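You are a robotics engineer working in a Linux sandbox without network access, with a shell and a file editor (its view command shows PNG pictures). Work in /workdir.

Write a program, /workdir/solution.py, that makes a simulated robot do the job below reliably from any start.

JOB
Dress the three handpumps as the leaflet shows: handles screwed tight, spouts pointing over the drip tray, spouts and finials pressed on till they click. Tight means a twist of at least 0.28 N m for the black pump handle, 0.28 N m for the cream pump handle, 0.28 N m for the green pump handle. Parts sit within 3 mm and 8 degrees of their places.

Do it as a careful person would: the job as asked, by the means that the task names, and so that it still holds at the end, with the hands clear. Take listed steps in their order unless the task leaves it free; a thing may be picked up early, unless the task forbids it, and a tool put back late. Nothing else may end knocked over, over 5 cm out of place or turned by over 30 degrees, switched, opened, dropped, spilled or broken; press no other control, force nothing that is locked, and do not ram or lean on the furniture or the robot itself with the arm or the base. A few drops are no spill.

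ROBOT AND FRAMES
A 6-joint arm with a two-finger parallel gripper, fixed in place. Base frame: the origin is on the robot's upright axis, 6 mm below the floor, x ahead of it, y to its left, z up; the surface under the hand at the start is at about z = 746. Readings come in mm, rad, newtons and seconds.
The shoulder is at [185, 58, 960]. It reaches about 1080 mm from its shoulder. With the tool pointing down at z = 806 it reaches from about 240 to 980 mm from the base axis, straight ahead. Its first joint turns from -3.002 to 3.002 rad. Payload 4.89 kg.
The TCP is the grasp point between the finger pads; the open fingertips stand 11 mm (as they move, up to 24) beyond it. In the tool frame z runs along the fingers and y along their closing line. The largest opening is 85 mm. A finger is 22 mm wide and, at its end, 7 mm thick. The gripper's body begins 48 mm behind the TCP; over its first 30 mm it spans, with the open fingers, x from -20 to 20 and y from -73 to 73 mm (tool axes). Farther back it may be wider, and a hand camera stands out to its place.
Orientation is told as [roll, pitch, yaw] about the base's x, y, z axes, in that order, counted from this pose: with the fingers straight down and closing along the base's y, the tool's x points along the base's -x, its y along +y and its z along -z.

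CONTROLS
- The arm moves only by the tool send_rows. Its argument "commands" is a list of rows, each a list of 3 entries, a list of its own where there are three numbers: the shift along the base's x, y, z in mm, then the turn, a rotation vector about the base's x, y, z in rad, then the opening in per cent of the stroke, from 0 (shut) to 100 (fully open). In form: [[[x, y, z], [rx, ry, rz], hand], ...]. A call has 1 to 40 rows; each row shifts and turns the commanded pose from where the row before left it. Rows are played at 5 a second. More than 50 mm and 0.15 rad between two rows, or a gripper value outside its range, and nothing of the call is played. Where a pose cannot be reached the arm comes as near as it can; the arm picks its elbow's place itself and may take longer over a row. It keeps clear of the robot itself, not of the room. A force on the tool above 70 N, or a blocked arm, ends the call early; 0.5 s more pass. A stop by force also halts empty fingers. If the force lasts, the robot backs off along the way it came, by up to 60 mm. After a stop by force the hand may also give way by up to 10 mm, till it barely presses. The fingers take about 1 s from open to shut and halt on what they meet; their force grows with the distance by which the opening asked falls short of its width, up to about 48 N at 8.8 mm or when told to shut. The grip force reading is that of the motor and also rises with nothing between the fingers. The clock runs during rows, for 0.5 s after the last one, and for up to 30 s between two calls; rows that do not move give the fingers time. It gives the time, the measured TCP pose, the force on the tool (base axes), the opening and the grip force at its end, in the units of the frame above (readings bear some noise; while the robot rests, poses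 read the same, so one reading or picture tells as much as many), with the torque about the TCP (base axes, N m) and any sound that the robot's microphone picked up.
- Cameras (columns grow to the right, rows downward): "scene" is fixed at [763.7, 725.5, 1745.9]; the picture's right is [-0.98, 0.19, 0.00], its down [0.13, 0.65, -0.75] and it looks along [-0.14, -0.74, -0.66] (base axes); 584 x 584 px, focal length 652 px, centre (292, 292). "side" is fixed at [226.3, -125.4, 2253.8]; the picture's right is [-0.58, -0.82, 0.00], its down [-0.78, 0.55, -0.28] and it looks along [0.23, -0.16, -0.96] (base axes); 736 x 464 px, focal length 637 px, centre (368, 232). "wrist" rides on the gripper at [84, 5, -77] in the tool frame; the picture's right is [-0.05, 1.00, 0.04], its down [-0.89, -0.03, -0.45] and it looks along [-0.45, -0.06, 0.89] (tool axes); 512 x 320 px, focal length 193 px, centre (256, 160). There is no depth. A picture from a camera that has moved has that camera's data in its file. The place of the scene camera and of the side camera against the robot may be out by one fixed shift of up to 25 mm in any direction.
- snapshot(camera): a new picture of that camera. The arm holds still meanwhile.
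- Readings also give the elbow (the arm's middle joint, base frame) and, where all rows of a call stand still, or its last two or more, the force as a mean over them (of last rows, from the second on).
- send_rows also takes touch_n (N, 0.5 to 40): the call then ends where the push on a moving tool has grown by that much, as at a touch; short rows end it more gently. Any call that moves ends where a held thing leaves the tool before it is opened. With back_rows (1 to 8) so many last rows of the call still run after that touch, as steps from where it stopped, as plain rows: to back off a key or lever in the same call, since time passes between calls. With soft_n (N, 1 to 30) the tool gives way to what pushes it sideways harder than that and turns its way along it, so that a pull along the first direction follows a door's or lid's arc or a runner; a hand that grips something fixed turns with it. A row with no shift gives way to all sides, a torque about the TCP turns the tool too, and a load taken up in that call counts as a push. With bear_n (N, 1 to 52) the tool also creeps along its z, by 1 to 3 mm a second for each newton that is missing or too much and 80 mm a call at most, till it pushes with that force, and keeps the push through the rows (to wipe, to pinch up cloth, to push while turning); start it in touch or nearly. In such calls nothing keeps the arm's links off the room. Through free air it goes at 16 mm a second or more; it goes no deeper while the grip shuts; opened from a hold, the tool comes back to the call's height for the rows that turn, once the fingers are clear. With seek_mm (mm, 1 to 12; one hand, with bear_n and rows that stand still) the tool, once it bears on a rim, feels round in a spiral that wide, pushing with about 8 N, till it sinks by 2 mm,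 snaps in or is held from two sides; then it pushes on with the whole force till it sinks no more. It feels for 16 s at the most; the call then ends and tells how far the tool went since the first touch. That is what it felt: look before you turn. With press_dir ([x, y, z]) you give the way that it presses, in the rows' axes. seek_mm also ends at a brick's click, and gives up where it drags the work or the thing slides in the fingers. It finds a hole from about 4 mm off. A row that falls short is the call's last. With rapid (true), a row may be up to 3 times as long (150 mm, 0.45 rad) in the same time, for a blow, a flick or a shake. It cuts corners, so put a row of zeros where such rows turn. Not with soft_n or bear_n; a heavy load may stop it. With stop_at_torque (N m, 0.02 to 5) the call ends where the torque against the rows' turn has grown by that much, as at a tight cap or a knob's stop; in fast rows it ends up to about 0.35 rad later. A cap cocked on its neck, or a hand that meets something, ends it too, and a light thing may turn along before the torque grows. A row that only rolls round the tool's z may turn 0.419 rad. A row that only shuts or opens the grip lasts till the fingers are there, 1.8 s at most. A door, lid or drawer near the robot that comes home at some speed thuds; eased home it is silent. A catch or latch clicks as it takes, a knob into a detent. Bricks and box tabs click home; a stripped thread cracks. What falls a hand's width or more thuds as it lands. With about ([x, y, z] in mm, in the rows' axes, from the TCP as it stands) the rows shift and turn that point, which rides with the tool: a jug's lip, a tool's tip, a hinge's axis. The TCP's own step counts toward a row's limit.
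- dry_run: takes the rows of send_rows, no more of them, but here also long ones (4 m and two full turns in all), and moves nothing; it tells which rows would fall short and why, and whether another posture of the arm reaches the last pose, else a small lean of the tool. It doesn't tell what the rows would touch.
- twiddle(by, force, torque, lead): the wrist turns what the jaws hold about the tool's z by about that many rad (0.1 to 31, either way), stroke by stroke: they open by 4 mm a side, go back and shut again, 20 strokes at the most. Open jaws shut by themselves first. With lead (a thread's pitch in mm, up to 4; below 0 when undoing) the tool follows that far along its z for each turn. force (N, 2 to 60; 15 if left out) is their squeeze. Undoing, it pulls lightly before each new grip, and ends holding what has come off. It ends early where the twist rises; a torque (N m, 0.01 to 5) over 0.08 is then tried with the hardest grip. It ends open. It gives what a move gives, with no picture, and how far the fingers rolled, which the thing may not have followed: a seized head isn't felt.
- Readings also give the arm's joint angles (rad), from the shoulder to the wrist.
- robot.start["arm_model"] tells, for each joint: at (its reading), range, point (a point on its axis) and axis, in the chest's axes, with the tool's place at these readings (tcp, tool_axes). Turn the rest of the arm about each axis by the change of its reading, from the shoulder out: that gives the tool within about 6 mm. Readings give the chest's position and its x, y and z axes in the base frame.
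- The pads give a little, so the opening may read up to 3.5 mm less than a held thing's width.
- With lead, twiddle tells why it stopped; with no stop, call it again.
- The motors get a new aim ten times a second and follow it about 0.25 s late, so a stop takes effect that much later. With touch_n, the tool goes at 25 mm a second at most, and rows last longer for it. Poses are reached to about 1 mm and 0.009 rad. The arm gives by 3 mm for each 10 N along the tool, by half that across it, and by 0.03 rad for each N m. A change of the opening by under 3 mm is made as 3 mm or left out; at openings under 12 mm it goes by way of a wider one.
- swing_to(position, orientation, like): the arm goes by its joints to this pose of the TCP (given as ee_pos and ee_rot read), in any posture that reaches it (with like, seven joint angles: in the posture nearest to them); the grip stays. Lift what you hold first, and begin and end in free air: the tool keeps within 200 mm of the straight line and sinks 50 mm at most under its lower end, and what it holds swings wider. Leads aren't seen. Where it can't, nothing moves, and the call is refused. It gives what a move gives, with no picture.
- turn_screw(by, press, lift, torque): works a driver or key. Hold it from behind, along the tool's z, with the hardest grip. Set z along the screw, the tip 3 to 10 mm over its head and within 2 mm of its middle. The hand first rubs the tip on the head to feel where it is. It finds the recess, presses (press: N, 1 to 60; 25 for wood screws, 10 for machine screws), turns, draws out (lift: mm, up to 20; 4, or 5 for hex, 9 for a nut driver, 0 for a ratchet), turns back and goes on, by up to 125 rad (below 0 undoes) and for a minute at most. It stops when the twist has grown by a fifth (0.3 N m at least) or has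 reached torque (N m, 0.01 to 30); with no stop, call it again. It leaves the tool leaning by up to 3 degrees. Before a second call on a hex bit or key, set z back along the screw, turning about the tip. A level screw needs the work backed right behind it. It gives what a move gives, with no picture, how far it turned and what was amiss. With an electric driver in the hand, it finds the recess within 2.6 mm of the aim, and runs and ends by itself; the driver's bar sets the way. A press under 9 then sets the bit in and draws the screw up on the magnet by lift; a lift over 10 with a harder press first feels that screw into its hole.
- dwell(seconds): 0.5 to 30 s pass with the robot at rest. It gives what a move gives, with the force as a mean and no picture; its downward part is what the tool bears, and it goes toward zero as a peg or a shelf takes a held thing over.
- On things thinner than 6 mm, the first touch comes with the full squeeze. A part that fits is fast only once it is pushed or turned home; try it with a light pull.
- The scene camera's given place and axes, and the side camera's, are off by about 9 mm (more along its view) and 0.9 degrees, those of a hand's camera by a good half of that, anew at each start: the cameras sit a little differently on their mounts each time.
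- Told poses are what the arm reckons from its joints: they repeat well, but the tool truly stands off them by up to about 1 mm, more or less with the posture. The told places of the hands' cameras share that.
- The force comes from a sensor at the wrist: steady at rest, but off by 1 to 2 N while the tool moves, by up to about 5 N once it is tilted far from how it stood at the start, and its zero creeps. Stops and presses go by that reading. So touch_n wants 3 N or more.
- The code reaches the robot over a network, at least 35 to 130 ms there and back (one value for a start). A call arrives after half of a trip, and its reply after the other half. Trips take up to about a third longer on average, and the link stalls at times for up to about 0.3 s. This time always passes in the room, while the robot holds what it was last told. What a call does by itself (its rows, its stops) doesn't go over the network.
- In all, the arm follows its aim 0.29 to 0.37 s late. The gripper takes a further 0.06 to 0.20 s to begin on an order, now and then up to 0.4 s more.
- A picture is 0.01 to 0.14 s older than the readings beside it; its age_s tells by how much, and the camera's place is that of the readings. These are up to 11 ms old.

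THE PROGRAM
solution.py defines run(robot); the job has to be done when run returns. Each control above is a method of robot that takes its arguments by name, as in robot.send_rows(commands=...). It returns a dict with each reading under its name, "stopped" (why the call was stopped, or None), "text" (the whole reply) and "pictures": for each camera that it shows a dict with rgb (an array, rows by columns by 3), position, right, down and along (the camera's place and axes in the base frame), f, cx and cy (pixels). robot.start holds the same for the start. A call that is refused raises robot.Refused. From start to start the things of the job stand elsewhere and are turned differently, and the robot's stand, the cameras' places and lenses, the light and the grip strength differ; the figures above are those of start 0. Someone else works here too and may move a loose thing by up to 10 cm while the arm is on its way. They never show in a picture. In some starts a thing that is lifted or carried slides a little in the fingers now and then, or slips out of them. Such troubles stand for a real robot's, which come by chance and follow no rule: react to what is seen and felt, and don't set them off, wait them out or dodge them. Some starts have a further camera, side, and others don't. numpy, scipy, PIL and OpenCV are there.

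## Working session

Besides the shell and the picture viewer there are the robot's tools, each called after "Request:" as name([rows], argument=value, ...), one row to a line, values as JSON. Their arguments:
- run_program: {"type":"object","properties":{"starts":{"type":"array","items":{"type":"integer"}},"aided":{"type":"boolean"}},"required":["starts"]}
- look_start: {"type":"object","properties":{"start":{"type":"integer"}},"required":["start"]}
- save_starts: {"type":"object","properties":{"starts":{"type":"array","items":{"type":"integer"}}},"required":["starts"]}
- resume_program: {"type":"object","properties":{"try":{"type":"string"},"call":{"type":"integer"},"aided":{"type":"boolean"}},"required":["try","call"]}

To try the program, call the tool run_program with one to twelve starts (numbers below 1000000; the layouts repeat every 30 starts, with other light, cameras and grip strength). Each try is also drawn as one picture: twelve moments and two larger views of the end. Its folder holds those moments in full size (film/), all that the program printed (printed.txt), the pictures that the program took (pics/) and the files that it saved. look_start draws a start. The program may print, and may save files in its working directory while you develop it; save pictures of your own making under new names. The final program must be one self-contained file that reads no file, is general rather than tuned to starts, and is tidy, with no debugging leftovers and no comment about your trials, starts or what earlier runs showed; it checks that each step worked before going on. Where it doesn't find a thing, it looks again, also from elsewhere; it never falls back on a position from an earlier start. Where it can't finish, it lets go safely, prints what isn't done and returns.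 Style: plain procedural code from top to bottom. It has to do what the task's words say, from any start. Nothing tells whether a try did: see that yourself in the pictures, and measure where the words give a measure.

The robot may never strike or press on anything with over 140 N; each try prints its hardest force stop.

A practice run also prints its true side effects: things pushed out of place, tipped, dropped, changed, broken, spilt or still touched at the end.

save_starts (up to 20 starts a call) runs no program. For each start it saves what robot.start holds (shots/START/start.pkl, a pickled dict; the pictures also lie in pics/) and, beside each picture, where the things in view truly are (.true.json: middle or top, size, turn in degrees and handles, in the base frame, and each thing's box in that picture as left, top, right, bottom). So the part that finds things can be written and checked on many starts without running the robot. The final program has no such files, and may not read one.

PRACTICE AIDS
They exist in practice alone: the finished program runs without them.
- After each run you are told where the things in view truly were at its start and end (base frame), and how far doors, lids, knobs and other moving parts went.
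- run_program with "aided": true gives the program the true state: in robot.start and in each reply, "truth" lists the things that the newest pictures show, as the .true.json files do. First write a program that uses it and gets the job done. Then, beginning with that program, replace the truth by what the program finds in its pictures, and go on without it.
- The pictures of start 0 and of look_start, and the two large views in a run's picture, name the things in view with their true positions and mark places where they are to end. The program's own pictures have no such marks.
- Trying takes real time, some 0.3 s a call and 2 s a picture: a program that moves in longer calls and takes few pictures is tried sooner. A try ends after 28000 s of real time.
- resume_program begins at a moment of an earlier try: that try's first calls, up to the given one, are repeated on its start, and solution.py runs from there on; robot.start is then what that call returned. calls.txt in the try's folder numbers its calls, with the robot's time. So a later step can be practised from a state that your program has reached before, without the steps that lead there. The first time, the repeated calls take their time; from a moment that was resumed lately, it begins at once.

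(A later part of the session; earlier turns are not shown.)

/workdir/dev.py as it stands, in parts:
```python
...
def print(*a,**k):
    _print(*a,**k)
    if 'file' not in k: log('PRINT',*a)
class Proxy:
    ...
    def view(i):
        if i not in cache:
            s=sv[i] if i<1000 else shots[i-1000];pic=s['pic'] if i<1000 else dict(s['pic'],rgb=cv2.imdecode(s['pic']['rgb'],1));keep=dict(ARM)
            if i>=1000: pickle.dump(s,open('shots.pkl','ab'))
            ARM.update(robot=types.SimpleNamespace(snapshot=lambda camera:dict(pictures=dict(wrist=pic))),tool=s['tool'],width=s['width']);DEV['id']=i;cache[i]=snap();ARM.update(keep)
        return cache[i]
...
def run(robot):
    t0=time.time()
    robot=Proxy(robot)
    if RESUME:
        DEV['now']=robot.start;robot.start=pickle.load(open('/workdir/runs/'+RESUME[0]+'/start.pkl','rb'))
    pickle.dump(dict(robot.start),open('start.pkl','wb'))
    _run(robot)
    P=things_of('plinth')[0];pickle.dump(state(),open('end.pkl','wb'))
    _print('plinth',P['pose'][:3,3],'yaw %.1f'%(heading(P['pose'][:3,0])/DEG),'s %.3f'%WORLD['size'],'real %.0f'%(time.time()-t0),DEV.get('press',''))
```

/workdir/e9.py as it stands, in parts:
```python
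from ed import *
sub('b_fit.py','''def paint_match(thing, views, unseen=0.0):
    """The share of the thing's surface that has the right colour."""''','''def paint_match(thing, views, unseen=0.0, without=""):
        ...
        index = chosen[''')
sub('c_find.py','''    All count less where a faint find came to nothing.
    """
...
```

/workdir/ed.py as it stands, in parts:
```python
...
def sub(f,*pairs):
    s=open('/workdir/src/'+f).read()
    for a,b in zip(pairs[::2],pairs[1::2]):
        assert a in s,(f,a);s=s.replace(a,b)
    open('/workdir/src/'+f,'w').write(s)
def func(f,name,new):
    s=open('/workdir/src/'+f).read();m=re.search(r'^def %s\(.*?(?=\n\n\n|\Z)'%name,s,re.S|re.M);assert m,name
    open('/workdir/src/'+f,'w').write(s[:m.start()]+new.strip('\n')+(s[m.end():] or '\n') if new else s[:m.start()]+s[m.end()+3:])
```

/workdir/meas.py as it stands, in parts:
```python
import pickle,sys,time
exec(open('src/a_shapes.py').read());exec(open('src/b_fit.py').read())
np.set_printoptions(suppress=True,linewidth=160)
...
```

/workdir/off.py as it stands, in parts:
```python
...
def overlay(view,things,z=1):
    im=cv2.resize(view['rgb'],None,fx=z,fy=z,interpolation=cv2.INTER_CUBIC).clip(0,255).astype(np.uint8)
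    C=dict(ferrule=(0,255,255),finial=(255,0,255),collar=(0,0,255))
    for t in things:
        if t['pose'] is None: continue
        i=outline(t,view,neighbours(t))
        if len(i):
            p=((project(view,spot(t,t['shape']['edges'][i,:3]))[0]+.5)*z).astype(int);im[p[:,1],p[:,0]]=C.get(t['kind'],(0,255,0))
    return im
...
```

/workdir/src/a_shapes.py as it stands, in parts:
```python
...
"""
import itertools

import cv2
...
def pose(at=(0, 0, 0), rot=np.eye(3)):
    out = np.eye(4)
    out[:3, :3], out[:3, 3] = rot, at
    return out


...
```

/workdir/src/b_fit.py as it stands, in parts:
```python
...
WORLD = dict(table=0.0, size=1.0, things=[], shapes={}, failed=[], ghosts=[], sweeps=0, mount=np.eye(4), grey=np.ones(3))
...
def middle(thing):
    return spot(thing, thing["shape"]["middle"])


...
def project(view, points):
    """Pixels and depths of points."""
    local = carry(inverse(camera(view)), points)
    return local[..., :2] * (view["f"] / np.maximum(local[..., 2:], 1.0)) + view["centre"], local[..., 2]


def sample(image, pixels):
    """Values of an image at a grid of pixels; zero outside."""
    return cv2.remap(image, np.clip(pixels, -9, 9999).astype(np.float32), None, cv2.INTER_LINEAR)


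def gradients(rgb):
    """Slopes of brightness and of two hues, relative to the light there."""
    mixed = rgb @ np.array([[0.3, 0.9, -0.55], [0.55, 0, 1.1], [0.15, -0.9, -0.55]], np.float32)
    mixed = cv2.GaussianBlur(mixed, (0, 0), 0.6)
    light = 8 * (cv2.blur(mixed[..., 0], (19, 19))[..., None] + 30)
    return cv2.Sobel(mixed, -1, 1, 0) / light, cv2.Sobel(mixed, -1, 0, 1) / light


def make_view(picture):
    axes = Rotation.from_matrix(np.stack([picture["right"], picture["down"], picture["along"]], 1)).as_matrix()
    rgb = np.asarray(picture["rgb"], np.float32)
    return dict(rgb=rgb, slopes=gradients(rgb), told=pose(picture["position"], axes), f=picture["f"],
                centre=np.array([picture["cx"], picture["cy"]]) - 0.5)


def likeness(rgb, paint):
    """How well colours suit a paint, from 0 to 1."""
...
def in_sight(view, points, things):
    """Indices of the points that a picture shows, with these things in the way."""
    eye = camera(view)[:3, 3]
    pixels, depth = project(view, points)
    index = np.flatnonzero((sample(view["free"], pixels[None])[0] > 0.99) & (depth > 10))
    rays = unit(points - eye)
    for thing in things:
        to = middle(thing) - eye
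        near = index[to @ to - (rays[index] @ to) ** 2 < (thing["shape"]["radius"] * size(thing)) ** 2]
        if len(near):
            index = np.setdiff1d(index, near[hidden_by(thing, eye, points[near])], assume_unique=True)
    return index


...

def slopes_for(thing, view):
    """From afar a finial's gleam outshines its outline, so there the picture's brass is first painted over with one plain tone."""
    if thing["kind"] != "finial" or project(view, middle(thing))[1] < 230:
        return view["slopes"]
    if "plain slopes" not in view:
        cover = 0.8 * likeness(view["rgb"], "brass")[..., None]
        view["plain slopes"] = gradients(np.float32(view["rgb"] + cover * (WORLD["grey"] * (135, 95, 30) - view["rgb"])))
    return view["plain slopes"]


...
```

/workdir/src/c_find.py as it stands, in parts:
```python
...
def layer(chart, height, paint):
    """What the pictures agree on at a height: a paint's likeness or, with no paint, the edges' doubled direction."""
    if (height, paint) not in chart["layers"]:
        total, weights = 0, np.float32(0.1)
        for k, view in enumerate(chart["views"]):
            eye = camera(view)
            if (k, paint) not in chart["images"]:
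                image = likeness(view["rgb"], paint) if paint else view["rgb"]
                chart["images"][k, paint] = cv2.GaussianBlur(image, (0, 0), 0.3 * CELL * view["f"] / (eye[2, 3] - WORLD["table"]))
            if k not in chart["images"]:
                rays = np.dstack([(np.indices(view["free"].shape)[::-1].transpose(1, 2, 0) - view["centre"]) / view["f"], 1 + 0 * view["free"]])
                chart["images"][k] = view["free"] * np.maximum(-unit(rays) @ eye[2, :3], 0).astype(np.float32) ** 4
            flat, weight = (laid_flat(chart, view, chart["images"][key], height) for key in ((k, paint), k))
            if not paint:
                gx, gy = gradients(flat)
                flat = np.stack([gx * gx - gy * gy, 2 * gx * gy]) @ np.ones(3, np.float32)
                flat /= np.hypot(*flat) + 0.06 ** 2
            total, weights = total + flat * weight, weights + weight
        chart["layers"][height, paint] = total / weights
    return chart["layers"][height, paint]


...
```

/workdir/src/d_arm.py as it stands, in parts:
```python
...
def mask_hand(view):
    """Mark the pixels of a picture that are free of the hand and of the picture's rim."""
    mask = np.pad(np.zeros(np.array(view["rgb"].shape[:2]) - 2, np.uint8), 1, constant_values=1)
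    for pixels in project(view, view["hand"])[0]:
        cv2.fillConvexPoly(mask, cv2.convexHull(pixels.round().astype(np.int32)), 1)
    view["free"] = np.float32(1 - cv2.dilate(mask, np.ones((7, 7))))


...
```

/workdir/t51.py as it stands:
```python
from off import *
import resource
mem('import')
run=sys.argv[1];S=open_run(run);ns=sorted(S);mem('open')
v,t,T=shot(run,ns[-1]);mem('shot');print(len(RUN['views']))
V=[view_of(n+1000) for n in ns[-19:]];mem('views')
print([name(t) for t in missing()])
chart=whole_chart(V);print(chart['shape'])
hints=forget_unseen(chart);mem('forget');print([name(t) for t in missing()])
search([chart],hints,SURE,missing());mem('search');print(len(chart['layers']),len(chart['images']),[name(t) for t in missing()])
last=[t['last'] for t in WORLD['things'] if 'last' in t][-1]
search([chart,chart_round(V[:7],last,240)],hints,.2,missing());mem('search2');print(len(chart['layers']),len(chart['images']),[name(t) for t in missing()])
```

```bash
cd /workdir && cat src/h_work.py
```

```text
# ---------------------------------------------------------------- taking and putting

# A part's height over its seat at which it first meets it, below which it has entered, and below which it is home.
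ENTRIES = dict(tray=(7, 12, 2.3), grid=(16, 8, 2.5), spout=(17, 10, 5), collar=(43.5, 12, 4), clip=(58.5, 9.5, 4),
               ferrule=(42.5, 12.5, 4), handle=(14, 11.5, 10.5), finial=(9.5, 6, 5))
SNAPPING = ("spout", "finial")
FLOORS = dict(tray=4, grid=15.8)


def lower(thing, *targets):
    """Go through poses down to a part. Anything in the way speaks against the place that the part is believed to have."""
    poses = [p for leg in zip((ARM["aim"],) + targets, targets) for p in route(*leg, 5)]
    if not play(poses + poses[-1:], touch_n=6):
        trim(targets[-1])
    elif distance(ARM["tool"], targets[-1]) > 2:
        thing["score"] = 0
        raise RuntimeError(f"the hand met something on its way down to the {name(thing)}")


def let_go():
    """If the hand is at a part, open it and draw it back."""
    if ARM["leave"] is not None:
        thing, opening = ARM["leave"]
        ARM.update(held=None, leave=None)
        jaws(opening)
        move(backed_off(ARM["aim"], thing), 10)


def stayed(thing):
    return support(thing, [snap()]) > 0.3


def confirm(thing, view, strict, lenient):
    """Doubt a part's place if the picture does not bear it out. After two such doubts the part is judged leniently."""
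    if support(thing, [view]) < (strict if thing["doubts"] < 2 else lenient):
        thing.update(doubted=True, doubts=thing["doubts"] + 1)
        raise RuntimeError(f"the {name(thing)} is not where it was")


def check_on(thing):
    """Look whether a part and those around it still lie where they were, and refine its place by the new picture."""
    view = snap()
    settle(thing, thing["views"] + [view], (3, 2, 2))
    confirm(thing, view, 0.48, 0.3)
    thing["score"] = max(thing["score"], match(thing, [view], 3))
    for other in loose_parts():
        if gap_between(thing, other) < 180:
            confirm(other, view, 0.25, 0)


def grasp(plan):
    thing = plan["thing"]
    require(travel(backed_off(plan["tool"], thing), plan["opening"]), f"there is no way to the {name(thing)}")
    for shares in ((1, 0), (0,)):
        check_on(thing)
        tool = thing["pose"] @ inverse(plan["grip"])
        require(distance(tool, plan["tool"]) < 6, f"the {name(thing)} has shifted")
        ARM["leave"] = thing, plan["opening"]
        lower(thing, *(backed_off(tool, thing, share) for share in shares))
    thing["tare"] = weight()
    jaws(0)
    thing["score"] = float(abs(ARM["width"] + 1 - plan["width"]) < 4.5 and ARM["width"] >= 1)
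    require(thing["score"], f"the fingers did not close on the {name(thing)}")
    grip = inverse(ARM["tool"]) @ thing["pose"]
    grip = shifted(grip, -Y * carry(grip, np.array(plan["hold"][0]) * size(thing)))
    ARM.update(held=thing, grip=grip, touched=thing)
    thing.update(pose=ARM["tool"] @ grip, lay=thing["pose"], taken=grip, gripped=ARM["width"], pinched=plan["hold"][0],
                 sag=-ARM["tool"][2, :3], views=[], clicked=False, felt=False, tries=0)


def lies_flat(rack):
    """Whether the rack still lies on the table, though perhaps nudged."""
    view = snap()
    if support(rack, [view]) < 0.35:
        fit(rack, [view], (2, 2, 0, 0, 0, 1), (8, 7, 6, 5, 4, 3))
    return support(rack, [view]) > 0.3


def lift(thing):
    """Lift the held part clear. A spout is set straight first, and rocked if the weight or the picture shows its rack clinging to it."""
    if thing["kind"] != "spout" or not upright(thing):
        move(shifted(ARM["aim"], 30 * Z), 5)
        return
    foot, rack = spot(thing, 9 * Z), things_of("spout rack")[0]
    straight = turned(ARM["aim"], np.cross(thing["pose"][:3, 2], Z), foot)
    for rock, heavy in ((0, 2.7), (1.5 * DEG, 3.2), (3 * DEG, 4)):
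        move(straight, 3, touch_n=8)
        rises = np.arange(ARM["aim"][2, 3] - straight[2, 3] + 1, 22, 1 if rock else 4)
        play([shifted(turned(straight, rock * turn(Z * rise) @ X, foot), Z * rise) for rise in rises])
        move(shifted(straight, 34 * Z), 5)
        if weight() - thing["tare"] < heavy and (rack["pose"] is None or lies_flat(rack)):
            return
    move(straight, 3, touch_n=8)
    let_go()
    raise RuntimeError("the spout did not come out of its rack")


def slide_match(thing, view):
    """How much of the outline lies on edges, counting those parts that tell of a slide between the pads."""
    index = outline(thing, view, [])
    if len(index) < 5:
        return 0
    _, slope, offset, clarity, length = edge_offsets(thing, view, index, 2)
    weight = length * np.sqrt(1.001 - (unit(slope) @ ARM["tool"][:3, 1]) ** 2)
    return (weight * clarity * np.exp(-offset ** 2)).sum() / (weight.sum() + 5)


def slides(taken, pads):
    """The ways in which a held part may have moved, as turns about the pads' middle and shifts: a little, or a long way down."""
    step = 3.5 / np.linalg.norm(carry(inverse(pads), skin(taken))[:, ::2], axis=1).max()
    turns = step * np.arange(-int(15 * DEG / step), int(15 * DEG / step) + 1)
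    sag = pads[:3, :3] @ taken["sag"]
    short = [0 * Z] + [down * far for down in [-Z] + [sag] * int(sag[2] > -0.9) for far in (3, 6, 9)]
    room = ((carry(ARM["tool"], fingertip(ARM["width"]) * Z) - skin(taken)) @ sag).max()
    long = [sag * far for far in np.arange(12, min(room - 5, 34), 3)]
    return [*itertools.product(turns, short), *itertools.product(turns[np.abs(turns) < 5 * DEG], long)]


def look_in_hand(thing, missed=()):
    """See whether the held part has sunk or turned between the pads, and correct the grip where the picture clearly shows it.

    Grips like those with which the part has missed its seat count as less likely.
    """
    view, tool = snap(), ARM["tool"]
    taken, believed = dict(thing, pose=tool @ thing["taken"]), thing["pose"]
    pads = pose(spot(taken, thing["pinched"]), tool[:3, :3])
    guesses, fits = [(0.0, taken["pose"]), (0.02, believed)], []
    for angle, slide in slides(taken, pads):
        thing["pose"] = shifted(turned(taken["pose"], tool[:3, 1] * angle, pads[:3, 3]), slide)
        fit(thing, [view], (0.25, 0.1, 0.25, 0, 0.25, 0), (3, 2, 2), pads)
        moved = np.hypot(np.linalg.norm(slide) if np.linalg.norm(slide) < 10 else 6, angle / DEG)
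        guesses.append((0.13 + 0.008 * moved, thing["pose"]) if moved else (0.0, thing["pose"]))
    for doubt, thing["pose"] in guesses:
        shown = max(slide_match(thing, view), 0.15 * (thing["pose"] is believed))
        misses = sum(np.hypot(*(tool @ grip - thing["pose"])[:2, 3]) < 4 for grip in missed)
        fits.append((shown - doubt - 0.07 * misses, thing["pose"] if doubt else taken["pose"]))
    thing["pose"] = max(fits, key=first)[1]
    ARM["grip"] = inverse(tool) @ thing["pose"]


def height_over(thing, goal):
    return (thing["pose"][2, 3] - goal[2, 3]) / size(thing)


def walls_felt(way, force):
    """The tool's poses just short of the walls that the held part meets when it is eased up and shifted to either side."""
    begin, found = shifted(ARM["tool"], Z), []
    move(begin, 5)
    for step in np.outer((1, -1), unit(way * [1, 1, 0])):
        if move(shifted(begin, 8 * step), 1.5, touch_n=force):
            found.append(shifted(ARM["tool"], -1.5 * step))
        move(begin, 5)
    return found


def in_recess(tray):
    """Whether the tray lies between both ends of its recess; it is left midway. An end that rests on the rim is drawn off it."""
    ends = walls_felt(tray["pose"][:3, 0], 7)
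    if len(ends) == 1:
        move(ends[0], 2.5)
        move(shifted(ends[0], -10 * Z), 2.5, touch_n=9)
        ends = walls_felt(tray["pose"][:3, 0], 7)
    if len(ends) == 2:
        move(shifted(ends[0], (ends[1] - ends[0])[:3, 3] / 2), 2.5)
    return len(ends) == 2


def taken_in(thing, goal):
    """Whether the part that was let down is in its seat rather than on or beside it. The tray and the grid have play, and are centred."""
    if height_over(thing, goal) > ENTRIES[thing["kind"]][1]:
        return False
    if thing["kind"] in ("tray", "grid"):
        trim(at_height(goal @ inverse(ARM["grip"]), ARM["tool"][2, 3] + 0.7))
    if thing["kind"] == "spout" and depth_in(things_of("plinth")[0], goal[None, :3, 3])[0] > 0:
        return len(walls_felt(ARM["tool"][:3, 1], 4)) == 2
    return thing["kind"] != "tray" or in_recess(thing)


def feel_for_hole(thing, goal, reach):
    """Search round the goal: with a handle, which its thread stops dead, by light taps; with other parts by sliding on the rim."""
    if thing["kind"] != "handle":
        play([ARM["aim"]] * 5, bear_n=8, seek_mm=reach, press_dir=[0, 0, -1])
        return
    centre = at_height(goal @ inverse(ARM["grip"]), ARM["tool"][2, 3] + 3)
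    for k in range(1, 4 * reach + 1):
        over = shifted(centre, turn(Z * 2.4 * k) @ X * np.sqrt(k * reach) / 2)
        if play([at_height(ARM["aim"], over[2, 3]), over, over], touch_n=8):
            return
        move(shifted(over, -10 * Z), 2, touch_n=9)
        if ARM["tool"][2, 3] < over[2, 3] - 6:
            return


def insert(thing, goal):
    """Bring the held part over its seat and let it down by feel."""
    meets, _, home = ENTRIES[thing["kind"]]
    above, missed = shifted(goal, Z * (meets * size(thing) + 7)), []
    thing["tries"] += 1
    for reaches in ((3, 5), (5,), (5, 9)):
        for look in (True, False):
            if not move(above @ inverse(ARM["grip"]), 5, touch_n=5):
                trim(above @ inverse(ARM["grip"]))
            if look:
                look_in_hand(thing, missed)
        for reach in (0,) + reaches:
            if reach:
                feel_for_hole(thing, goal, reach)
            touched = move(shifted(ARM["aim"], Z * (goal[2, 3] - thing["pose"][2, 3] - 9)), 2.5, touch_n=4)
            require(height_over(thing, goal) < meets + 15, f"something is in the way of the {name(thing)}")
            if not touched or height_over(thing, goal) < home:
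                break
        thing["felt"] = bool(touched) and taken_in(thing, goal)
        if thing["felt"]:
            return
        missed.append(ARM["grip"])
        move(shifted(ARM["aim"], Z * (above[2, 3] + 10 - thing["pose"][2, 3])), 5)
    raise RuntimeError(f"the {name(thing)} did not go into its seat")


def press(thing):
    """Push straight down, harder and harder and giving way sideways, till the part clicks; then ease off."""
    begin = ARM["tool"]
    for _ in range(14):
        if thing["clicked"] or ARM["force"][2] > 58 or distance(begin, ARM["tool"]) > 7:
            break
        move(shifted(ARM["aim"], [*(0.12 * ARM["force"][:2]), -min((63 - ARM["force"][2]) / 3.3, 5)]), 2.6)
    move(ARM["tool"], 5)


def put(plan, goals):
    """Carry the held part to the plan's goal, or to another of the goals if it has slid too far for that, and leave it there."""
    thing = plan["thing"]
    for _ in range(3):
        require(travel(plan["goal"] @ inverse(ARM["grip"]), 0), f"there is no way for the {name(thing)}")
        look_in_hand(thing)
        if distance(inverse(plan["grip"]), inverse(ARM["grip"])) < 3 and np.linalg.norm(turn_between(plan["grip"], ARM["grip"])) < 3 * DEG:
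            break
        plan = best_goal(dict(plan, grip=ARM["grip"]), goals, scenery(neighbours(thing)), {})
        require(plan["cost"] < np.inf, f"the {name(thing)} has slid too far in the fingers")
    ARM["leave"] = thing, plan["release"]
    if "seat" in plan or thing["kind"] == "spout" and plan["goal"][2, 2] > 0.99:
        insert(thing, plan["goal"])
    elif not move(shifted(plan["goal"], 12 * Z) @ inverse(ARM["grip"]), 5, touch_n=5):
        move(shifted(ARM["aim"], -40 * Z), 2.5, touch_n=4)
    if "seat" in plan and thing["kind"] in SNAPPING:
        thing["presses"] = 0
        press(thing)
    let_go()
    thing["pose"] = shifted(plan["goal"], 6 * Z) if "seat" in plan and thing["kind"] == "handle" else plan["goal"]
    require(stayed(thing), f"the {name(thing)} is not where it was put")


# ---------------------------------------------------------------- fastening

def hand_over(thing, height, roll, opening):
    """Lower the upright hand over a part on a pump till the TCP is at this height on it, with the last joint at this angle."""
    tool = hand_pose(thing["pose"][:3, 3] + Z * height, 0)
    tool = rolled(tool, roll - posture(tool)[0][5])
    require(travel(tool, opening), f"there is no way to the {name(thing)}")
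    ARM["leave"] = thing, opening
    lower(thing, tool)
    return tool


def screw_tight(handle):
    """Spin a handle down its thread in long strokes from above, then tighten it by the twist that the wrist feels."""
    width = 38 * size(handle)
    begin = hand_over(handle, 116 * size(handle) + fingertip(width), -2.7, width + 20)
    for _ in range(9):
        jaws(0)
        require(abs(ARM["width"] - width) < 6, f"the fingers did not close on the {name(handle)}")
        stopped = play([rolled(ARM["aim"], 0.15 * k) for k in range(1, 37)], bear_n=6, stop_at_torque=0.25)
        if stopped:
            stopped = note(ARM["robot"].twiddle(by=3, force=40, torque=0.45))["stopped"]
        jaws(width + 20)
        if "rose to the torque" in str(stopped):
            return let_go()
        back = -2.7 - posture(ARM["aim"])[0][5]
        play([rolled(ARM["aim"], back * k / 15) for k in range(1, 16)], rapid=True)
        move(begin, 5)
        trim(begin)
    raise RuntimeError(f"the {name(handle)} did not get tight")


def press_home(thing):
    """Press a spout by its nut, or a finial with the shut fingertips."""
    if thing["kind"] == "spout":
        plan = best_plan(thing, None, neighbours(thing), HOLDS["spout"][:1])
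        require(plan["cost"] < np.inf, "the hand does not get at the spout's nut")
        grasp(plan)
    else:
        ARM["touched"] = thing
        hand_over(thing, 29 * size(thing) + fingertip(0) + 10, 0, 0)
        move(shifted(ARM["aim"], -16 * Z), 2.5, touch_n=4)
    thing["presses"] += 1
    press(thing)
    let_go()
    require(thing["clicked"], f"the {name(thing)} did not click")


def feel_level(thing):
    """Touch the tray or the grid near both ends, to be sure that it lies as deep as it should."""
    floor = FLOORS[thing["kind"]]
    for x in (-115, 115):
        plan = best_plan(thing, None, neighbours(thing), [((x * share, 0, floor + 14), None, 0, 0, 9 - 9 * share) for share in (1, 0.6)])
        if plan["cost"] < np.inf and travel(plan["tool"], plan["opening"]):
            ARM["leave"] = thing, plan["opening"]
            if not move(plan["tool"], 5, touch_n=6):
                move(shifted(plan["tool"], -26 * Z), 2, touch_n=5)
            height = lowest(ARM["tool"], ARM["width"]) - spot(thing, floor * Z)[2]
            let_go()
            thing["felt"] = abs(height) < (2.5 if thing["doubts"] < 2 else 4)
            thing["doubts"] += not thing["felt"]
            require(thing["felt"], f"the {name(thing)} does not lie level in its seat")


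def seated(thing, seat):
    """Whether a part sits in a seat, though perhaps not yet fastened. For the tray and the grid, pictures alone do not tell."""
    if thing["shape"] is not seat["shape"] or thing["kind"] in ("tray", "grid") and not thing["felt"]:
        return False
    off = min(np.linalg.norm(turn_between(thing["pose"], goal)) for goal in seat_poses(seat))
    return (np.linalg.norm((thing["pose"] - seat["pose"])[:2, 3]) < 5 and off < (12 if thing["kind"] in ROUND else 6) * DEG
            and height_over(thing, seat["pose"]) < ENTRIES[thing["kind"]][1])


# ---------------------------------------------------------------- the job

def free_hand(seats):
    """Put what the hand still holds on a free place, or else down where it is, and draw the hand back."""
    thing = ARM["held"]
    if thing is None:
        return let_go()
    held = dict(thing=thing, grip=ARM["grip"], width=ARM["width"], cost=0)
    thing["doubted"] = True
    for rise, rests in itertools.product((0, 5, 14), set_down_rests(thing)):
        for places in parking_places(thing, rests, seats):
            goals = [shifted(place, Z * rise) for place in places]
            plan = best_goal(held, goals, scenery(neighbours(thing)), {})
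            if plan["cost"] < np.inf:
                return put(plan, goals)
    leave_here()


def leave_here():
    """Let what the hand holds down till it rests on something, and let go."""
    if ARM["held"] is not None:
        move(shifted(ARM["aim"], Z * (WORLD["table"] - 5 - skin(ARM["held"])[:, 2].min())), 5, touch_n=4)
    let_go()


def suspects(seat):
    """The parts whose places are in doubt when there is no move for a seat: those that fit it, and faint finds next to them."""
    parts = [thing for thing in loose_parts() if thing["shape"] is seat["shape"]]
    return parts + [thing for thing in loose_parts() if thing["score"] <= SURE and any(gap_between(part, thing) < 40 for part in parts)]


def work_on(seat, seats):
    """Make one move toward filling a seat. A part is in doubt while it is handled, and is looked for if that went wrong."""
    free_hand(seats)
    for thing in WORLD["things"]:
        if thing.get("doubted") or thing["pose"] is None and thing["shape"] is seat["shape"]:
            look_again(thing, seats)
    thing = next((part for part in loose_parts() if seated(part, seat) and (part["clicked"] or part["presses"] < 2)), None)
    if thing is not None:
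        thing["doubted"] = True
        if thing["kind"] in ("tray", "grid"):
            thing["pose"] = seat["pose"]
            feel_level(thing)
        elif thing["kind"] == "handle":
            screw_tight(thing)
        elif thing["kind"] in SNAPPING and not thing["clicked"]:
            press_home(thing)
        thing.update(pose=seat["pose"], mounted=True, doubted=False)
        seat["part"] = thing
        return
    plan = next_move(seat, seats)
    for thing in [plan["thing"]] if plan["cost"] < np.inf else suspects(seat):
        thing["doubted"] = True
    require(plan["cost"] < np.inf, "no such part lies where the hand can take it")
    WORLD["failed"] += [plan["tool"], plan["goal"] @ inverse(plan["grip"])]
    grasp(plan)
    lift(plan["thing"])
    look_in_hand(plan["thing"])
    put(plan, seat_poses(seat) if "seat" in plan else [plan["goal"]])
    del WORLD["failed"][-2:]
    plan["thing"]["doubted"] = "seat" not in plan


def attempt(step, *arguments):
    """Carry out a step. Tells whether it went without trouble."""
    try:
        step(*arguments)
    except (RuntimeError, ARM["robot"].Refused) as trouble:
        print(f"Trouble: {trouble}.")
        return False
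    return True


def fill(seat, seats):
    """Get a part into a seat and fasten it. Tells whether that was done."""
    troubles = 0
    for _ in range(30):
        if "part" not in seat and troubles < 14:
            troubles += not attempt(work_on, seat, seats)
    return "part" in seat


def inspect(seats):
    """Look at the pumps from three sides; a seat whose part does not show there counts as empty."""
    plinth, views = things_of("plinth")[0], []
    for side in (-90, 0, 90):
        views += picture_of(spot(plinth, (0, 50, 120)), heading(plinth["pose"][:3, 1]) + side * DEG, 40, 320)
    for seat in seats:
        if "part" in seat and support(seat["part"], views) < 0.25:
            del seat["part"]


def run(robot):
    learn_arm(robot)
    home, seats = at_radius(ARM["tool"], 420), []
    if not any(attempt(survey, seats) for _ in range(3)):
        print("Not done: no part is fitted.")
        return
    for seat in seats:
        if not fill(seat, seats):
            break
    if not attempt(free_hand, seats):
        attempt(leave_here)
    attempt(inspect, seats)
    attempt(travel, at_height(home, WORLD["table"] + 430), 85)
    undone = [name(seat) for seat in seats if "part" not in seat]
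    print("Not done: " + ", ".join(undone) + "." if undone else "The three pumps are dressed.")
```

```bash
cd /workdir && export OMP_NUM_THREADS=1 OPENBLAS_NUM_THREADS=1 && cat > t52.py <<'E'
import resource,sys
sys.argv=['t32.py','k','112']
exec(open('t32.py').read())
print('peak',resource.getrusage(0).ru_maxrss//1024)
E
python3 t52.py
cat > /tmp/e.py <<'E'
from ed import *
sub('a_shapes.py','import itertools\n','import functools\nimport itertools\n')
func('b_fit.py','make_view','''def make_view(picture):
    axes = Rotation.from_matrix(np.stack([picture["right"], picture["down"], picture["along"]], 1)).as_matrix()
    data = np.asarray(picture["rgb"], np.uint8).tobytes()
    return dict(data=data, rgb=np.ndarray(np.shape(picture["rgb"]), np.uint8, data), told=pose(picture["position"], axes),
                f=picture["f"], centre=np.array([picture["cx"], picture["cy"]]) - 0.5)
''')
func('b_fit.py','slopes_for','''@functools.lru_cache(maxsize=20)
def picture_slopes(data, shape, plain):
    """The gradients of a picture, whose brass may first be painted over with one plain tone."""
    rgb = np.ndarray(shape, np.uint8, data)
    if plain:
        rgb = rgb + 0.8 * likeness(rgb, "brass")[..., None] * (WORLD["grey"] * (135, 95, 30) - rgb)
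    return gradients(np.float32(rgb))


def slopes_for(thing, view):
    """From afar a finial's gleam outshines its outline, so there the brass is taken as plain."""
    return picture_slopes(view["data"], view["rgb"].shape, thing["kind"] == "finial" and bool(project(view, middle(thing))[1] > 230))
''')
sub('d_arm.py','view["free"] = np.float32(1 - cv2.dilate(mask, np.ones((7, 7))))','view["free"] = 1 - cv2.dilate(mask, np.ones((7, 7)))')
sub('b_fit.py','(sample(view["free"], pixels[None])[0] > 0.99)','(sample(view["free"], pixels[None])[0] > 0)')
sub('c_find.py','if paint else view["rgb"]','if paint else np.float32(view["rgb"])')
E
PYTHONPATH=. python3 /tmp/e.py; sed -i "s/im=cv2.resize(view\['rgb'\],/im=cv2.resize(np.float32(view['rgb']),/" off.py;  python3 t52.py & python3 t51.py 046_start112 > v/o112.txt; wait; cat v/o112.txt
```

```text
112 first -4.2 table err 0.1 close 0.60 min 0.48 [-1. -0. -4.] tra 1.4 gri 1.6 col 1.6 fer 1.3 fin 1.5 han 2.8  low  60s
peak 510
112 first -4.2 table err 0.1 close 0.60 min 0.48 [-1. -0. -4.] tra 1.4 gri 1.6 col 1.6 fer 1.3 fin 1.4 han 2.8  low  63s
peak 450
import rss 84 peak 84 cpu 0
open rss 103 peak 102 cpu 0
shot rss 131 peak 131 cpu 1
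27
views rss 143 peak 143 cpu 1
['red clip']
(np.int64(515), np.int64(680))
forget rss 236 peak 236 cpu 1
['red clip']
search rss 414 peak 434 cpu 18
52 95 ['red clip']
search2 rss 446 peak 446 cpu 35
52 95 []
```

```bash
cd /workdir && sed -i "s/'real %.0f'%(time.time()-t0),/'real %.0f MB %d'%(time.time()-t0,__import__('resource').getrusage(0).ru_maxrss\/\/1024),/" dev.py && grep -v '    \. ' runs/046_start112/log.txt | cut -c1-230 | head -60
```

```text
  34  103.1 FILL tray (0, 121.1, 6)
  34  103.1 PLAN ferrule ASIDE c1 12/12 hold (0, 0, 14) open 45/43 r 930 cpu 17
  36  138.1 check ferrule moved(tool) [ 0.1  0.1 -0. ] [-0. -0.  0.] edge 0.79 paint 0.91 TRUE-est(tool) [0.2 0.6 0.1] tilt 0/0 yaw -57
  40  145.1 check ferrule moved(tool) [-0.1  0.1  0. ] [-0. -0.  0.] edge 0.78 paint 0.95 TRUE-est(tool) [0.3 0.5 0.1] tilt 0/0 yaw -57
  48  156.9 PRINT Trouble: INJECTED drop of ferrule 66 mm 2 deg.
  56  173.9 REVIEW [('ferrule', [828.0, -493.0, 745.0], 0.49)]
  56  173.9 PLAN ferrule ASIDE c3 12-/12- hold (0, 0, 14) open 36/43 r 909 cpu 102
  58  213.5 check ferrule moved(tool) [-0.3 -0.1  0.4] [-0.1 -1.9  0.7] edge 0.68 paint 0.87 TRUE-est(tool) [ 1.1 -0.1 -0.2] tilt 90/92 yaw -0
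  60  218.2 check ferrule moved(tool) [ 0.  -0.1 -0.2] [ 0.   0.9 -0.1] edge 0.73 paint 0.79 TRUE-est(tool) [ 1.  0. -0.] tilt 90/93 yaw -0
  65  224.6 inhand ferrule moved(tool) [0. 0. 0.] [0. 0. 0.] edge 0.69 paint 0.82 TRUE-est(tool) [0.2 0.3 0. ] tilt 90/93 yaw 1
  69  236.0 inhand ferrule moved(tool) [0. 0. 0.] [ 0. -0. -0.] edge 0.76 paint 0.82 TRUE-est(tool) [0.6 0.5 0. ] tilt 91/93 yaw -2
  74  246.0 stayed ferrule moved(tool) [0. 0. 0.] [0. 0. 0.] edge 0.44 paint 0.86 TRUE-est(tool) [ 1.6 -0.5  1.9] tilt 90/93 yaw 0
  81  263.9 REVIEW []
  81  263.9 PLAN finial ASIDE c9 39-/39- hold (0, 0, 8) open 44/42 r 1005 cpu 15
  83  286.0 check finial moved(tool) [-1.4  0.7 -1.1] [0. 0. 0.] edge 0.73 paint 0.96 
  86  292.0 check finial moved(tool) [-0.1 -0.1 -0.1] [0. 0. 0.] edge 0.71 paint 0.95 
  92  301.5 PRINT Trouble: INJECTED drop of finial 45 mm 20 deg.
 101  323.3 REVIEW [('finial', [1022.0, -349.0, 754.0], 0.56), ('cream handle', [968.0, -412.0, 753.0], 0.56)]
 101  323.3 PLAN finial ASIDE c12 39/46 hold (0, 0, 8) open 44/42 r 1018 cpu 9
 103  340.5 check finial moved(tool) [-1.3 -0.6 -1.9] [-1.3  3.7  1.3] edge 0.42 paint 0.70 
 103  340.5 PRINT Trouble: the finial is not where it was.
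 109  353.4 REVIEW [('finial', [1024.0, -351.0, 749.0], 0.85)]
 109  353.4 PLAN finial ASIDE c20 51-/65- hold (0, 0, 8) open 44/42 r 1016 cpu 6
 111  364.1 check finial moved(tool) [ 0.2 -0.5  0.7] [-1.1 -3.3 -2.3] edge 0.61 paint 0.97 
 113  369.0 check finial moved(tool) [ 0.5 -0.5  0.2] [ 0.2 -2.3  0.3] edge 0.62 paint 0.96 
 119  378.7 PRINT Trouble: INJECTED drop of finial 65 mm 5 deg.
 128  400.4 REVIEW [('finial', [1020.0, -338.0, 745.0], 0.5)]
 128  400.4 PLAN finial ASIDE c27 33-/33- hold (0, 0, 14.5) open 49/47 r 1012 cpu 11
 130  420.5 check finial moved(tool) [ 0.  -0.1 -0.2] [ 0.6  0.  -2.9] edge 0.61 paint 0.91 
 132  425.4 check finial moved(tool) [-0.   0.1  0. ] [ 1.2 -0.  -0.9] edge 0.60 paint 0.92 
 137  431.8 inhand finial moved(tool) [0. 0. 0.] [0. 0. 0.] edge 0.71 paint 0.97 
 141  443.4 inhand finial moved(tool) [-0.  0.  0.] [-0.  0.  0.] edge 0.76 paint 0.95 
 146  453.2 stayed finial moved(tool) [0. 0. 0.] [0. 0. 0.] edge 0.49 paint 0.84 
 153  472.1 REVIEW []
 153  472.1 PLAN cream handle ASIDE c5 24-/24- hold (0, 0, 110) open 57/55 r 971 cpu 19
 155  500.5 check cream handle moved(tool) [0.2 0.8 1.4] [-0.1 -0.2  0.1] edge 0.73 paint 0.92 TRUE-est(tool) [ 0.7 -0.1  2.6] tilt 87/87 yaw -0
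 157  505.0 check cream handle moved(tool) [0.2 0.1 0.2] [-0.  -0.2  0.1] edge 0.76 paint 0.78 TRUE-est(tool) [ 0.5 -0.3  2.5] tilt 87/87 yaw -0
 163  512.7 inhand cream handle moved(tool) [0. 0. 0.] [0. 0. 0.] edge 0.72 paint 0.81 TRUE-est(tool) [ 0.7 -0.4  2. ] tilt 87/87 yaw -0
 166  519.4 inhand cream handle moved(tool) [-0. -0. -0.] [-0.  0.  0.] edge 0.64 paint 0.84 TRUE-est(tool) [ 0.3 -0.1  3.1] tilt 88/87 yaw 0
 171  529.4 stayed cream handle moved(tool) [0. 0. 0.] [0. 0. 0.] edge 0.71 paint 0.90 TRUE-est(tool) [ 1.2 -0.   0.8] tilt 87/87 yaw 0
 178  542.6 REVIEW []
 178  542.6 PLAN tray seat c0 0/0 hold (0, -28, 14) open 20/18 r 551 cpu 0
 180  549.4 check tray moved(tool) [0.1 0.2 0. ] [-0. -0.  0.] edge 0.50 paint 0.88 TRUE-est(tool) [-1.4  0.2 -0.4] tilt 0/0 yaw 180
 180  549.4 PRINT Trouble: the tray is not where it was.
 186  566.4 REVIEW []
 186  566.4 PLAN tray seat c0 0/0 hold (0, 28, 14) open 20/18 r 493 cpu 0
 188  571.5 check tray moved(tool) [ 0. -0. -0.] [0. 0. 0.] edge 0.72 paint 0.95 TRUE-est(tool) [-1.3 -0.7 -0.4] tilt 0/0 yaw 180
 191  577.2 check tray moved(tool) [-0. -0.  0.] [-0.  0. -0.] edge 0.71 paint 0.91 TRUE-est(tool) [-1.3 -0.7 -0.4] tilt 0/0 yaw 180
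 196  583.8 inhand tray moved(tool) [0. 0. 0.] [0. 0. 0.] edge 0.61 paint 0.87 TRUE-est(tool) [-0.9  1.1  0.5] tilt 0/0 yaw 180
 199  592.7 inhand tray moved(tool) [0. 0. 0.] [ 0.  0. -0.] edge 0.78 paint 0.86 TRUE-est(tool) [-1.   1.2 -0.6] tilt 1/0 yaw 180
 202  598.0 inhand tray moved(tool) [-0.  0. -0.] [-0. -0. -0.] edge 0.80 paint 0.87 TRUE-est(tool) [-1.1  0.8 -0.3] tilt 0/0 yaw -180
 212  619.4 WALLS tray [-1.5 -1. ]
 213  620.6 INSERTED tray [1.5 2.  1.9] [0.4 0.2 0.1]
 216  623.9 stayed tray moved(tool) [0. 0. 0.] [0. 0. 0.] edge 0.77 paint 0.93 TRUE-est(tool) [ 1.2  0.3 -0. ] tilt 0/0 yaw -180
 220  635.8 LEVEL tray 0.2 0
 226  652.5 LEVEL tray 0.1 0
 228  655.6 FILL grid (0, 121.1, 10.3)
 228  655.6 PLAN grid seat c1 0/0 hold (-55, 0, 23) open 31/29 r 803 cpu 0
 231  665.9 check grid moved(tool) [-0.8  0.4 -0. ] [-0.  -0.   0.1] edge 0.69 paint 0.96 TRUE-est(tool) [-0.8 -0.1 -0.3] tilt 0/0 yaw -180
 233  670.2 check grid moved(tool) [-0.2 -0.1 -0. ] [ 0.   0.  -0.1] edge 0.55 paint 0.68 TRUE-est(tool) [-0.6 -0.  -0.3] tilt 0/0 yaw -180
```

```bash
cd /workdir && cat src/g_plan.py
```

```text
# ---------------------------------------------------------------- choosing grips and moves

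# Where a part can be held: the point between the pads, the closing line (None: any line across the part's axis),
# the width there, how far the fingertips pass the point, and a cost.
HOLDS = dict(
    tray=[((x, y, 14), Y, 2, 5, abs(x) / 10) for x in (0, -40, 40, -80, 80) for y in (-28, 28)],
    grid=[((x, 0, 23), X, 12, 5, 0) for x in (-55, 55)] + [((x, 0, 8), Y, 48, 4, 3 + abs(x) / 10) for x in (0, -90, 90)],
    spout=[((0, 0, 38), None, 10, 0, 0), ((0, 0, 90), None, 10, 14, 10), ((0, 0, 135), X, 10, 16, 14)]
    + [((0, y, z), None, 10, 6, cost) for y, z, cost in ((0, 56, 14), (0, 88, 15), (0, 120, 18), (62, 108, 24))],
    collar=[((0, 0, 5), None, 54, 2.5, 0)],
    clip=[((x, -35.5, 52), Y, 3.6, 10, abs(x) / 8) for x in (0, -16, 16)]
    + [((0, 0, 9), X, 25.4, 5, 6), ((0, -35.5, 50), X, 66, 12, 8), ((0, 0, 14), X, 25.4, 3, 14)],
    ferrule=[((0, 0, 14), None, 25.6, 6, 0), ((0, 0, 21), None, 25.6, 4, 4), ((0, 0, 14), Z, 27.7, 6, 8)],
    finial=[((0, 0, 8), None, 24.6, 4.5, 0), ((0, 0, 13), None, 24.6, 4, 14), ((0, 0, 14.5), Z, 29, 6, 18)],
    handle=[((0, 0, z), None, width, 10, cost)
            for z, width, cost in ((110, 37, 0), (90, 34, 2), (126, 38, 2), (65, 29, 5), (35, 25, 10), (11, 25.6, 20), (168, 8.6, 25))])
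LEDGES = dict(tray=2, grid=15, spout=36)
LEANS = (0, 12, -12, 24, -24, 33, -33, 39, -39, 45, -45, 51, -51, 58, -58, 70, -70)
SPARE_LEANS = (4, -4, 8, -8, 18, -18, 29, -29)
SPINS = np.arange(24) * np.pi / 12
NO_PLAN = dict(cost=np.inf, later=np.inf)


def loose_parts():
    return [thing for thing in things_of(*HOLDS) if thing["pose"] is not None and not thing.get("mounted")]


def lowest(tool, width):
    return carry(tool, hand_corners(width))[..., 2].min()


def lean_cost(tool):
    return 2 * (np.arccos(min(-tool[2, 2], 1)) / (30 * DEG)) ** 2


def grips(thing, holds):
    """All ways to take a part as it lies, the best ones first."""
    rot, found = thing["pose"][:3, :3], []
    level = rot[:, 0] if abs(rot[2, 2]) > 0.9 else unit(np.cross(Z, rot[:, 2]))
    around = [(turn(rot[:, 2] * k * np.pi / 24) @ level, k % 2) for k in range(48)]
    for hold in holds:
        point, line, width, depth, cost = hold
        at, width, ledge = spot(thing, point), width * size(thing), LEDGES.get(thing["kind"], 0)
        floor = spot(thing, Z * ledge * (point[2] > ledge))[2] if upright(thing) else WORLD["table"]
        lines = around if line is None else [(rot @ line, 0), (-rot @ line, 0)]
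        for (y, odd), lean in itertools.product([(y, odd) for y, odd in lines if abs(y[2]) < 0.55], LEANS + SPARE_LEANS):
            z = turn(y * lean * DEG) @ unit(y * y[2] - Z)
            x = np.cross(y, z)
            short = max(floor + 2 + 11 * abs(x[2]) + (width / 2 + 7) * abs(y[2]) - at[2] - depth * z[2], 0)
            aside = np.sign(x[2]) * min(short / (abs(x[2]) + 1e-6), 8) * (abs(x[2]) > 0.1)
            lift = short - aside * x[2]
            tool = pose(at + z * (depth - fingertip(width)) + x * aside + Z * lift, np.stack([x, y, z], 1))
            grip = inverse(tool) @ thing["pose"]
            if lift < (6 if upright(thing) else min(depth - 2.5, 6)) and z[2] < -0.3:
                total = cost + 8 * odd + 10 * (lean in SPARE_LEANS) + lift / 2 + lean_cost(tool) + 10 * abs(y[2]) + 8 * (grip[0, 3] < -45)
                found.append(dict(thing=thing, hold=hold, tool=tool, grip=grip, width=width, cost=total))
    return sorted(found, key=lambda plan: plan["cost"])


def backed_off(tool, thing, share=1.0):
    """Where the open hand goes first when it leaves a part: up, or from a spout backward, as a finger may be under its arch."""
    return shifted(tool, 45 * share * (-tool[:3, 2] if thing["kind"] == "spout" else Z))


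def squeeze(tool, opening, grip, thing, scene):
    """The cost of lowering the open hand round a part: the tighter the more; infinite if it cannot be done."""
    if tool[2, 2] > -0.3 or not reachable(tool, 0.4) or lowest(tool, opening) < WORLD["table"] + 1.5:
        return np.inf
    own, cloud = carry(tool @ grip, thing["shape"]["skin"] * size(thing)), scene["cloud"]
    near = (np.abs(cloud - carry(tool, -90 * Z))[:, :2].max(1) < 165) | (cloud[:, 2] > posture(tool)[2][1:, 2].min() - 90)
    others, gaps = cloud[near], np.inf
    cloud, least = np.vstack([own, others]), np.repeat([1.5, 2.5], [2, 9])
    if thing is ARM["held"]:
        least = np.minimum(least, hand_gaps(tool, opening, own) - 1)
    for way in (2, 14, 28, 45, 70, 100, 135, 175, 225):
        at = shifted(backed_off(tool, thing, min(way / 45, 1)), Z * max(way - 45, 0))
        gaps = np.minimum(gaps, hand_gaps(at, opening, cloud[cloud[:, 2] > at[2, 3] - 90]))
        if thing["kind"] == "spout":
            gaps = np.minimum(gaps, hand_gaps(shifted(tool, Z * way), opening, others[others[:, 2] > at[2, 3] - 90]))
        if (gaps < least).any():
            return np.inf
    top = overhead(tool, np.vstack([hand_points(opening), carry(inverse(tool), thinned(own, 300))]), scene)
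    over = at_height(backed_off(tool, thing), max(top[2, 3], tool[2, 3] + own[:, 2].max() + 25 - lowest(tool, opening)))
    if not reachable(top, 0.2) or not reachable(over, 0.2):
        return np.inf
    strain = max(40 - posture(top)[1], 0) / 10 + (0 if reachable(tool) and reachable(top, 0.5) and reachable(over, 0.5) else 15)
    failures = sum(((tool * other)[:3, 1:3].sum(0) > 0.985) @ [0.7, 0.3] for other in WORLD["failed"] if distance(tool, other) < 12)
    return 12 * (np.maximum(1 - gaps / 8, 0) ** 2).sum() + strain + 3 * failures ** 2


def best_opening(tool, plan, plays, scene):
    """The cost of the tool's pose and the opening that goes with it; less play between the pads and the part costs more."""
    best = (np.inf, 85)
    for play in plays:
        opening = min(plan["width"] + 2 * play, 85)
        best = min(best, (squeeze(tool, opening, plan["grip"], plan["thing"], scene), opening))
        if best[0] < 3:
            break
    return best


def best_goal(plan, goals, scene, known):
    """The plan completed by the best of the goal poses. Known holds the tool poses that were judged before."""
    best = dict(plan, cost=np.inf)
    for goal in goals:
        tool = goal @ inverse(plan["grip"])
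        key = (round(plan["width"]), *np.round(tool[:3] * [30, 30, 30, 0.7]).ravel())
        if key not in known:
            known[key] = best_opening(tool, plan, (8, 4), scene)
        cost = plan["cost"] + known[key][0] + lean_cost(tool)
        if cost < best["cost"]:
            best = dict(plan, goal=goal, release=known[key][1], cost=cost)
    return best


def best_plan(thing, goals, others, holds=None):
    """The cheapest way to take a part from among the others and, if goals are given, to bring it to one of them."""
    best, scene, known = NO_PLAN, scenery(others), {}
    for plan in grips(thing, holds or HOLDS[thing["kind"]]):
        if plan["cost"] >= best["cost"] - 0.5:
            break
        cost, plan["opening"] = best_opening(plan["tool"], plan, (9, 4.5), scene)
        plan["cost"] += cost
        if goals and plan["cost"] < best["cost"]:
            plan = best_goal(plan, goals, scene, known)
        if plan["cost"] < best["cost"]:
            best = plan
    return best


def covered(thing):
    """Whether another loose part lies on this one."""
    lifted = np.vstack([thinned(skin(thing), 400) + Z * rise for rise in (10, 25)])
    return any(depth_in(other, lifted).max() > 3 for other in loose_parts()
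               if other is not thing and np.linalg.norm(middle(other) - middle(thing)) < 250)


def seat_poses(seat):
    """The poses that come to the same thing at a seat."""
    spins = SPINS if seat["kind"] in ROUND else (0, np.pi) if seat["kind"] in ("tray", "grid") else (0,)
    return [rolled(seat["pose"], spin) for spin in spins]


def free_places(thing, rests, others):
    """Lists of poses at which a part could rest on the table, well clear of the others; the best place first."""
    room = np.zeros((520, 520), np.uint8)
    cv2.fillConvexPoly(room, np.int32(cells(WORLD["border"]))[::-1].T.copy(), 1)
    room = cv2.dilate(room, np.ones((7, 7)))
    room[cells(np.vstack([skin(other) for other in others]))] = 0
    room = 5 * cv2.distanceTransform(room, cv2.DIST_L2, 5)
    grid = np.mgrid[-300:1000:15, -1000:1000:15, 0:1].reshape(3, -1).T
    grid = grid[(np.abs(radius_of(grid) - 620) < 230) & (room[cells(grid)] > 30)]
    rests = [pose(rot=turn(Z * spin)) @ rest for rest in rests for spin in SPINS]
    rims = [thinned(skin(dict(thing, pose=rest)), 100) for rest in rests]
    clear = np.array([np.min([room[cells(grid + point)] for point in rim], axis=0) for rim in rims]).clip(0, 55)
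    merit = clear.max(0) - 0.02 * np.linalg.norm((grid - middle(thing))[:, :2], axis=1) - 0.05 * np.abs(radius_of(grid) - 620)
    for _ in range(8):
        k = merit.argmax()
        merit[np.linalg.norm(grid - grid[k], axis=1) < 70] = -999
        yield [shifted(rest, grid[k]) for rest, gap in zip(rests, clear[:, k]) if gap > max(20, 0.6 * clear[:, k].max())]


def free_holes(spout):
    """Lists of poses in which a spout could stand for the time being, one for each empty socket and cup."""
    others = cKDTree(scenery(neighbours(spout))["cloud"])
    for foot in spout_holes(*things_of("plinth", "spout rack")):
        stands = [dict(spout, pose=pose(foot, turn(Z * spin))) for spin in SPINS]
        if np.hypot(*(foot - spout["pose"][:3, 3])[:2]) > 20:
            yield [stand["pose"] for stand in stands if others.query(skin(stand)[skin(stand)[:, 2] > foot[2] + 40])[0].min() > 12]


def parking_places(thing, rests, seats):
    """Lists of poses in which a part could be left.

    A spout goes into a hole, unless it keeps missing holes as it is held now. A held tray or grid goes back to where it lay.
    """
    held = thing is ARM["held"]
    holes = free_holes(thing) if thing["kind"] == "spout" and not (held and thing["tries"] > 1) else []
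    back = [[thing["lay"]]] if held and thing["kind"] in ("tray", "grid") else []
    return filter(None, itertools.chain(holes, back, free_places(thing, rests, neighbours(ARM["held"]) + seats)))


def set_down_rests(thing):
    """How a part is best put on the table, where handles and spouts lie and all else stands; failing that, as it lay."""
    as_it_lay = resting(thing, turn_between(pose(), thing["lay" if thing is ARM["held"] else "pose"]) / DEG)
    if thing["kind"] == "handle":
        return [rolled(resting(thing, (87, 0, 0)), np.pi / 2 - heading(thing["pose"][2, :2]))], [as_it_lay]
    tilts = [(0, 90, 0), (0, -90, 0), (-55, 0, 0)] if thing["kind"] == "spout" else [(0, 0, 0)]
    return [resting(thing, tilt) for tilt in tilts], [as_it_lay]


def fixtures():
    return [thing for thing in neighbours(None) if thing["kind"] not in HOLDS or thing.get("mounted")]


def last_seat(thing, seats):
    return max(k for k, seat in enumerate(seats) if seat["shape"] is thing["shape"])


def seats_before(thing, seats):
    """The seats that are still empty, but will be filled when the last part like this one is fetched."""
    return [seat for seat in seats[:last_seat(thing, seats)] if "part" not in seat]


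def plan_aside(thing, seats):
    """A plan that puts a part on a free place, from which it can well be brought to its seat."""
    if covered(thing) or best_plan(thing, None, neighbours(thing))["cost"] == np.inf:
        return NO_PLAN
    options = []
    for rests in set_down_rests(thing):
        for goals in parking_places(thing, rests, seats):
            if thing["kind"] == "handle":
                goals = sorted(goals, key=lambda goal: goal[:3, 2] @ (goal[:3, 3] - ARM["base"]))[:len(goals) // 4 + 1]
            plan = best_plan(thing, goals, neighbours(thing))
            if plan["cost"] < np.inf:
                parked, ends = dict(thing, pose=plan["goal"]), seat_poses(seats[last_seat(thing, seats)])
                filled = [seat for seat in seats_before(thing, seats) if gap_between(seat, parked) > 3]
                plan["later"] = best_plan(parked, ends, fixtures() + filled)["cost"]
                options.append((plan["later"] + plan["cost"] / 4, plan))
                if min(map(first, options)) < 14 + 3 * len(options):
                    break
        if options:
            return min(options, key=first)[1]
    return NO_PLAN


def gap_between(a, b):
    return cKDTree(skin(a)[:, :2]).query(thinned(skin(b), 500)[:, :2])[0].min()


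def with_room(thing, goals, plan, seats, depth):
    """The plan for a part or, where that saves enough, a plan that first sets aside a loose part that hems it in."""
    free = best_plan(thing, goals, fixtures()) if depth and plan["cost"] > 14 else plan
    for other in sorted(loose_parts(), key=lambda other: gap_between(thing, other)) if free["cost"] + 12 < plan["cost"] else []:
        tight = squeeze(free["tool"], free["opening"], free["grip"], thing, scenery([other])) == np.inf
        if other is not thing and (tight or covered(thing) and gap_between(thing, other) < 3):
            clearing = with_room(other, None, plan_aside(other, seats), seats, depth - 1)
            if clearing["cost"] + free["cost"] + 12 < plan["cost"]:
                return clearing
    return plan


def in_the_way(thing, seats):
    """Whether a part lies on the plinth, or could hardly be taken any more when its turn comes."""
    if thing["kind"] == "handle" and gap_between(things_of("plinth")[0], thing) < 3:
        return True
    if any(gap_between(seat, thing) < 3 for seat in seats_before(thing, seats) if seat["shape"] is not thing["shape"]):
        return True
    later = best_plan(thing, None, fixtures() + seats_before(thing, seats))["cost"]
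    return later > 12 and later > best_plan(thing, None, fixtures())["cost"] + 8


def propped_handles():
    """The handles that lie on something, and may hide a part."""
    return [thing for thing in loose_parts() if thing["kind"] == "handle" and middle(thing)[2] > WORLD["table"] + 21 * size(thing)]


def next_move(seat, seats):
    """The next move toward filling a seat: the part to its seat or to where it can be gripped better, or some part out of the way."""
    for thing in loose_parts():
        if thing.get("approved") is not thing["pose"]:
            if in_the_way(thing, seats):
                plan = with_room(thing, None, plan_aside(thing, seats), seats, 2)
                if plan["cost"] < np.inf:
                    return plan
            thing["approved"] = thing["pose"]
    parts, goals = [thing for thing in loose_parts() if thing["shape"] is seat["shape"]], seat_poses(seat)
    parts = [thing for thing in parts if gap_between(seat, thing) < 3] or parts
    plans = [NO_PLAN] + [best_plan(thing, goals, neighbours(thing)) for thing in parts if not covered(thing)]
    best = dict(min(plans, key=lambda plan: plan["cost"]), seat=seat)
    if best["cost"] < np.inf:
        best = with_room(best["thing"], goals, best, seats, 2)
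        aside = plan_aside(best["thing"], seats) if "seat" in best and best["cost"] > 20 else NO_PLAN
        return aside if aside["cost"] + aside["later"] + 8 < best["cost"] else best
    for thing in parts or propped_handles():
        plans.append(with_room(thing, None, plan_aside(thing, seats), seats, 2))
    return min(plans, key=lambda plan: plan["cost"])
```

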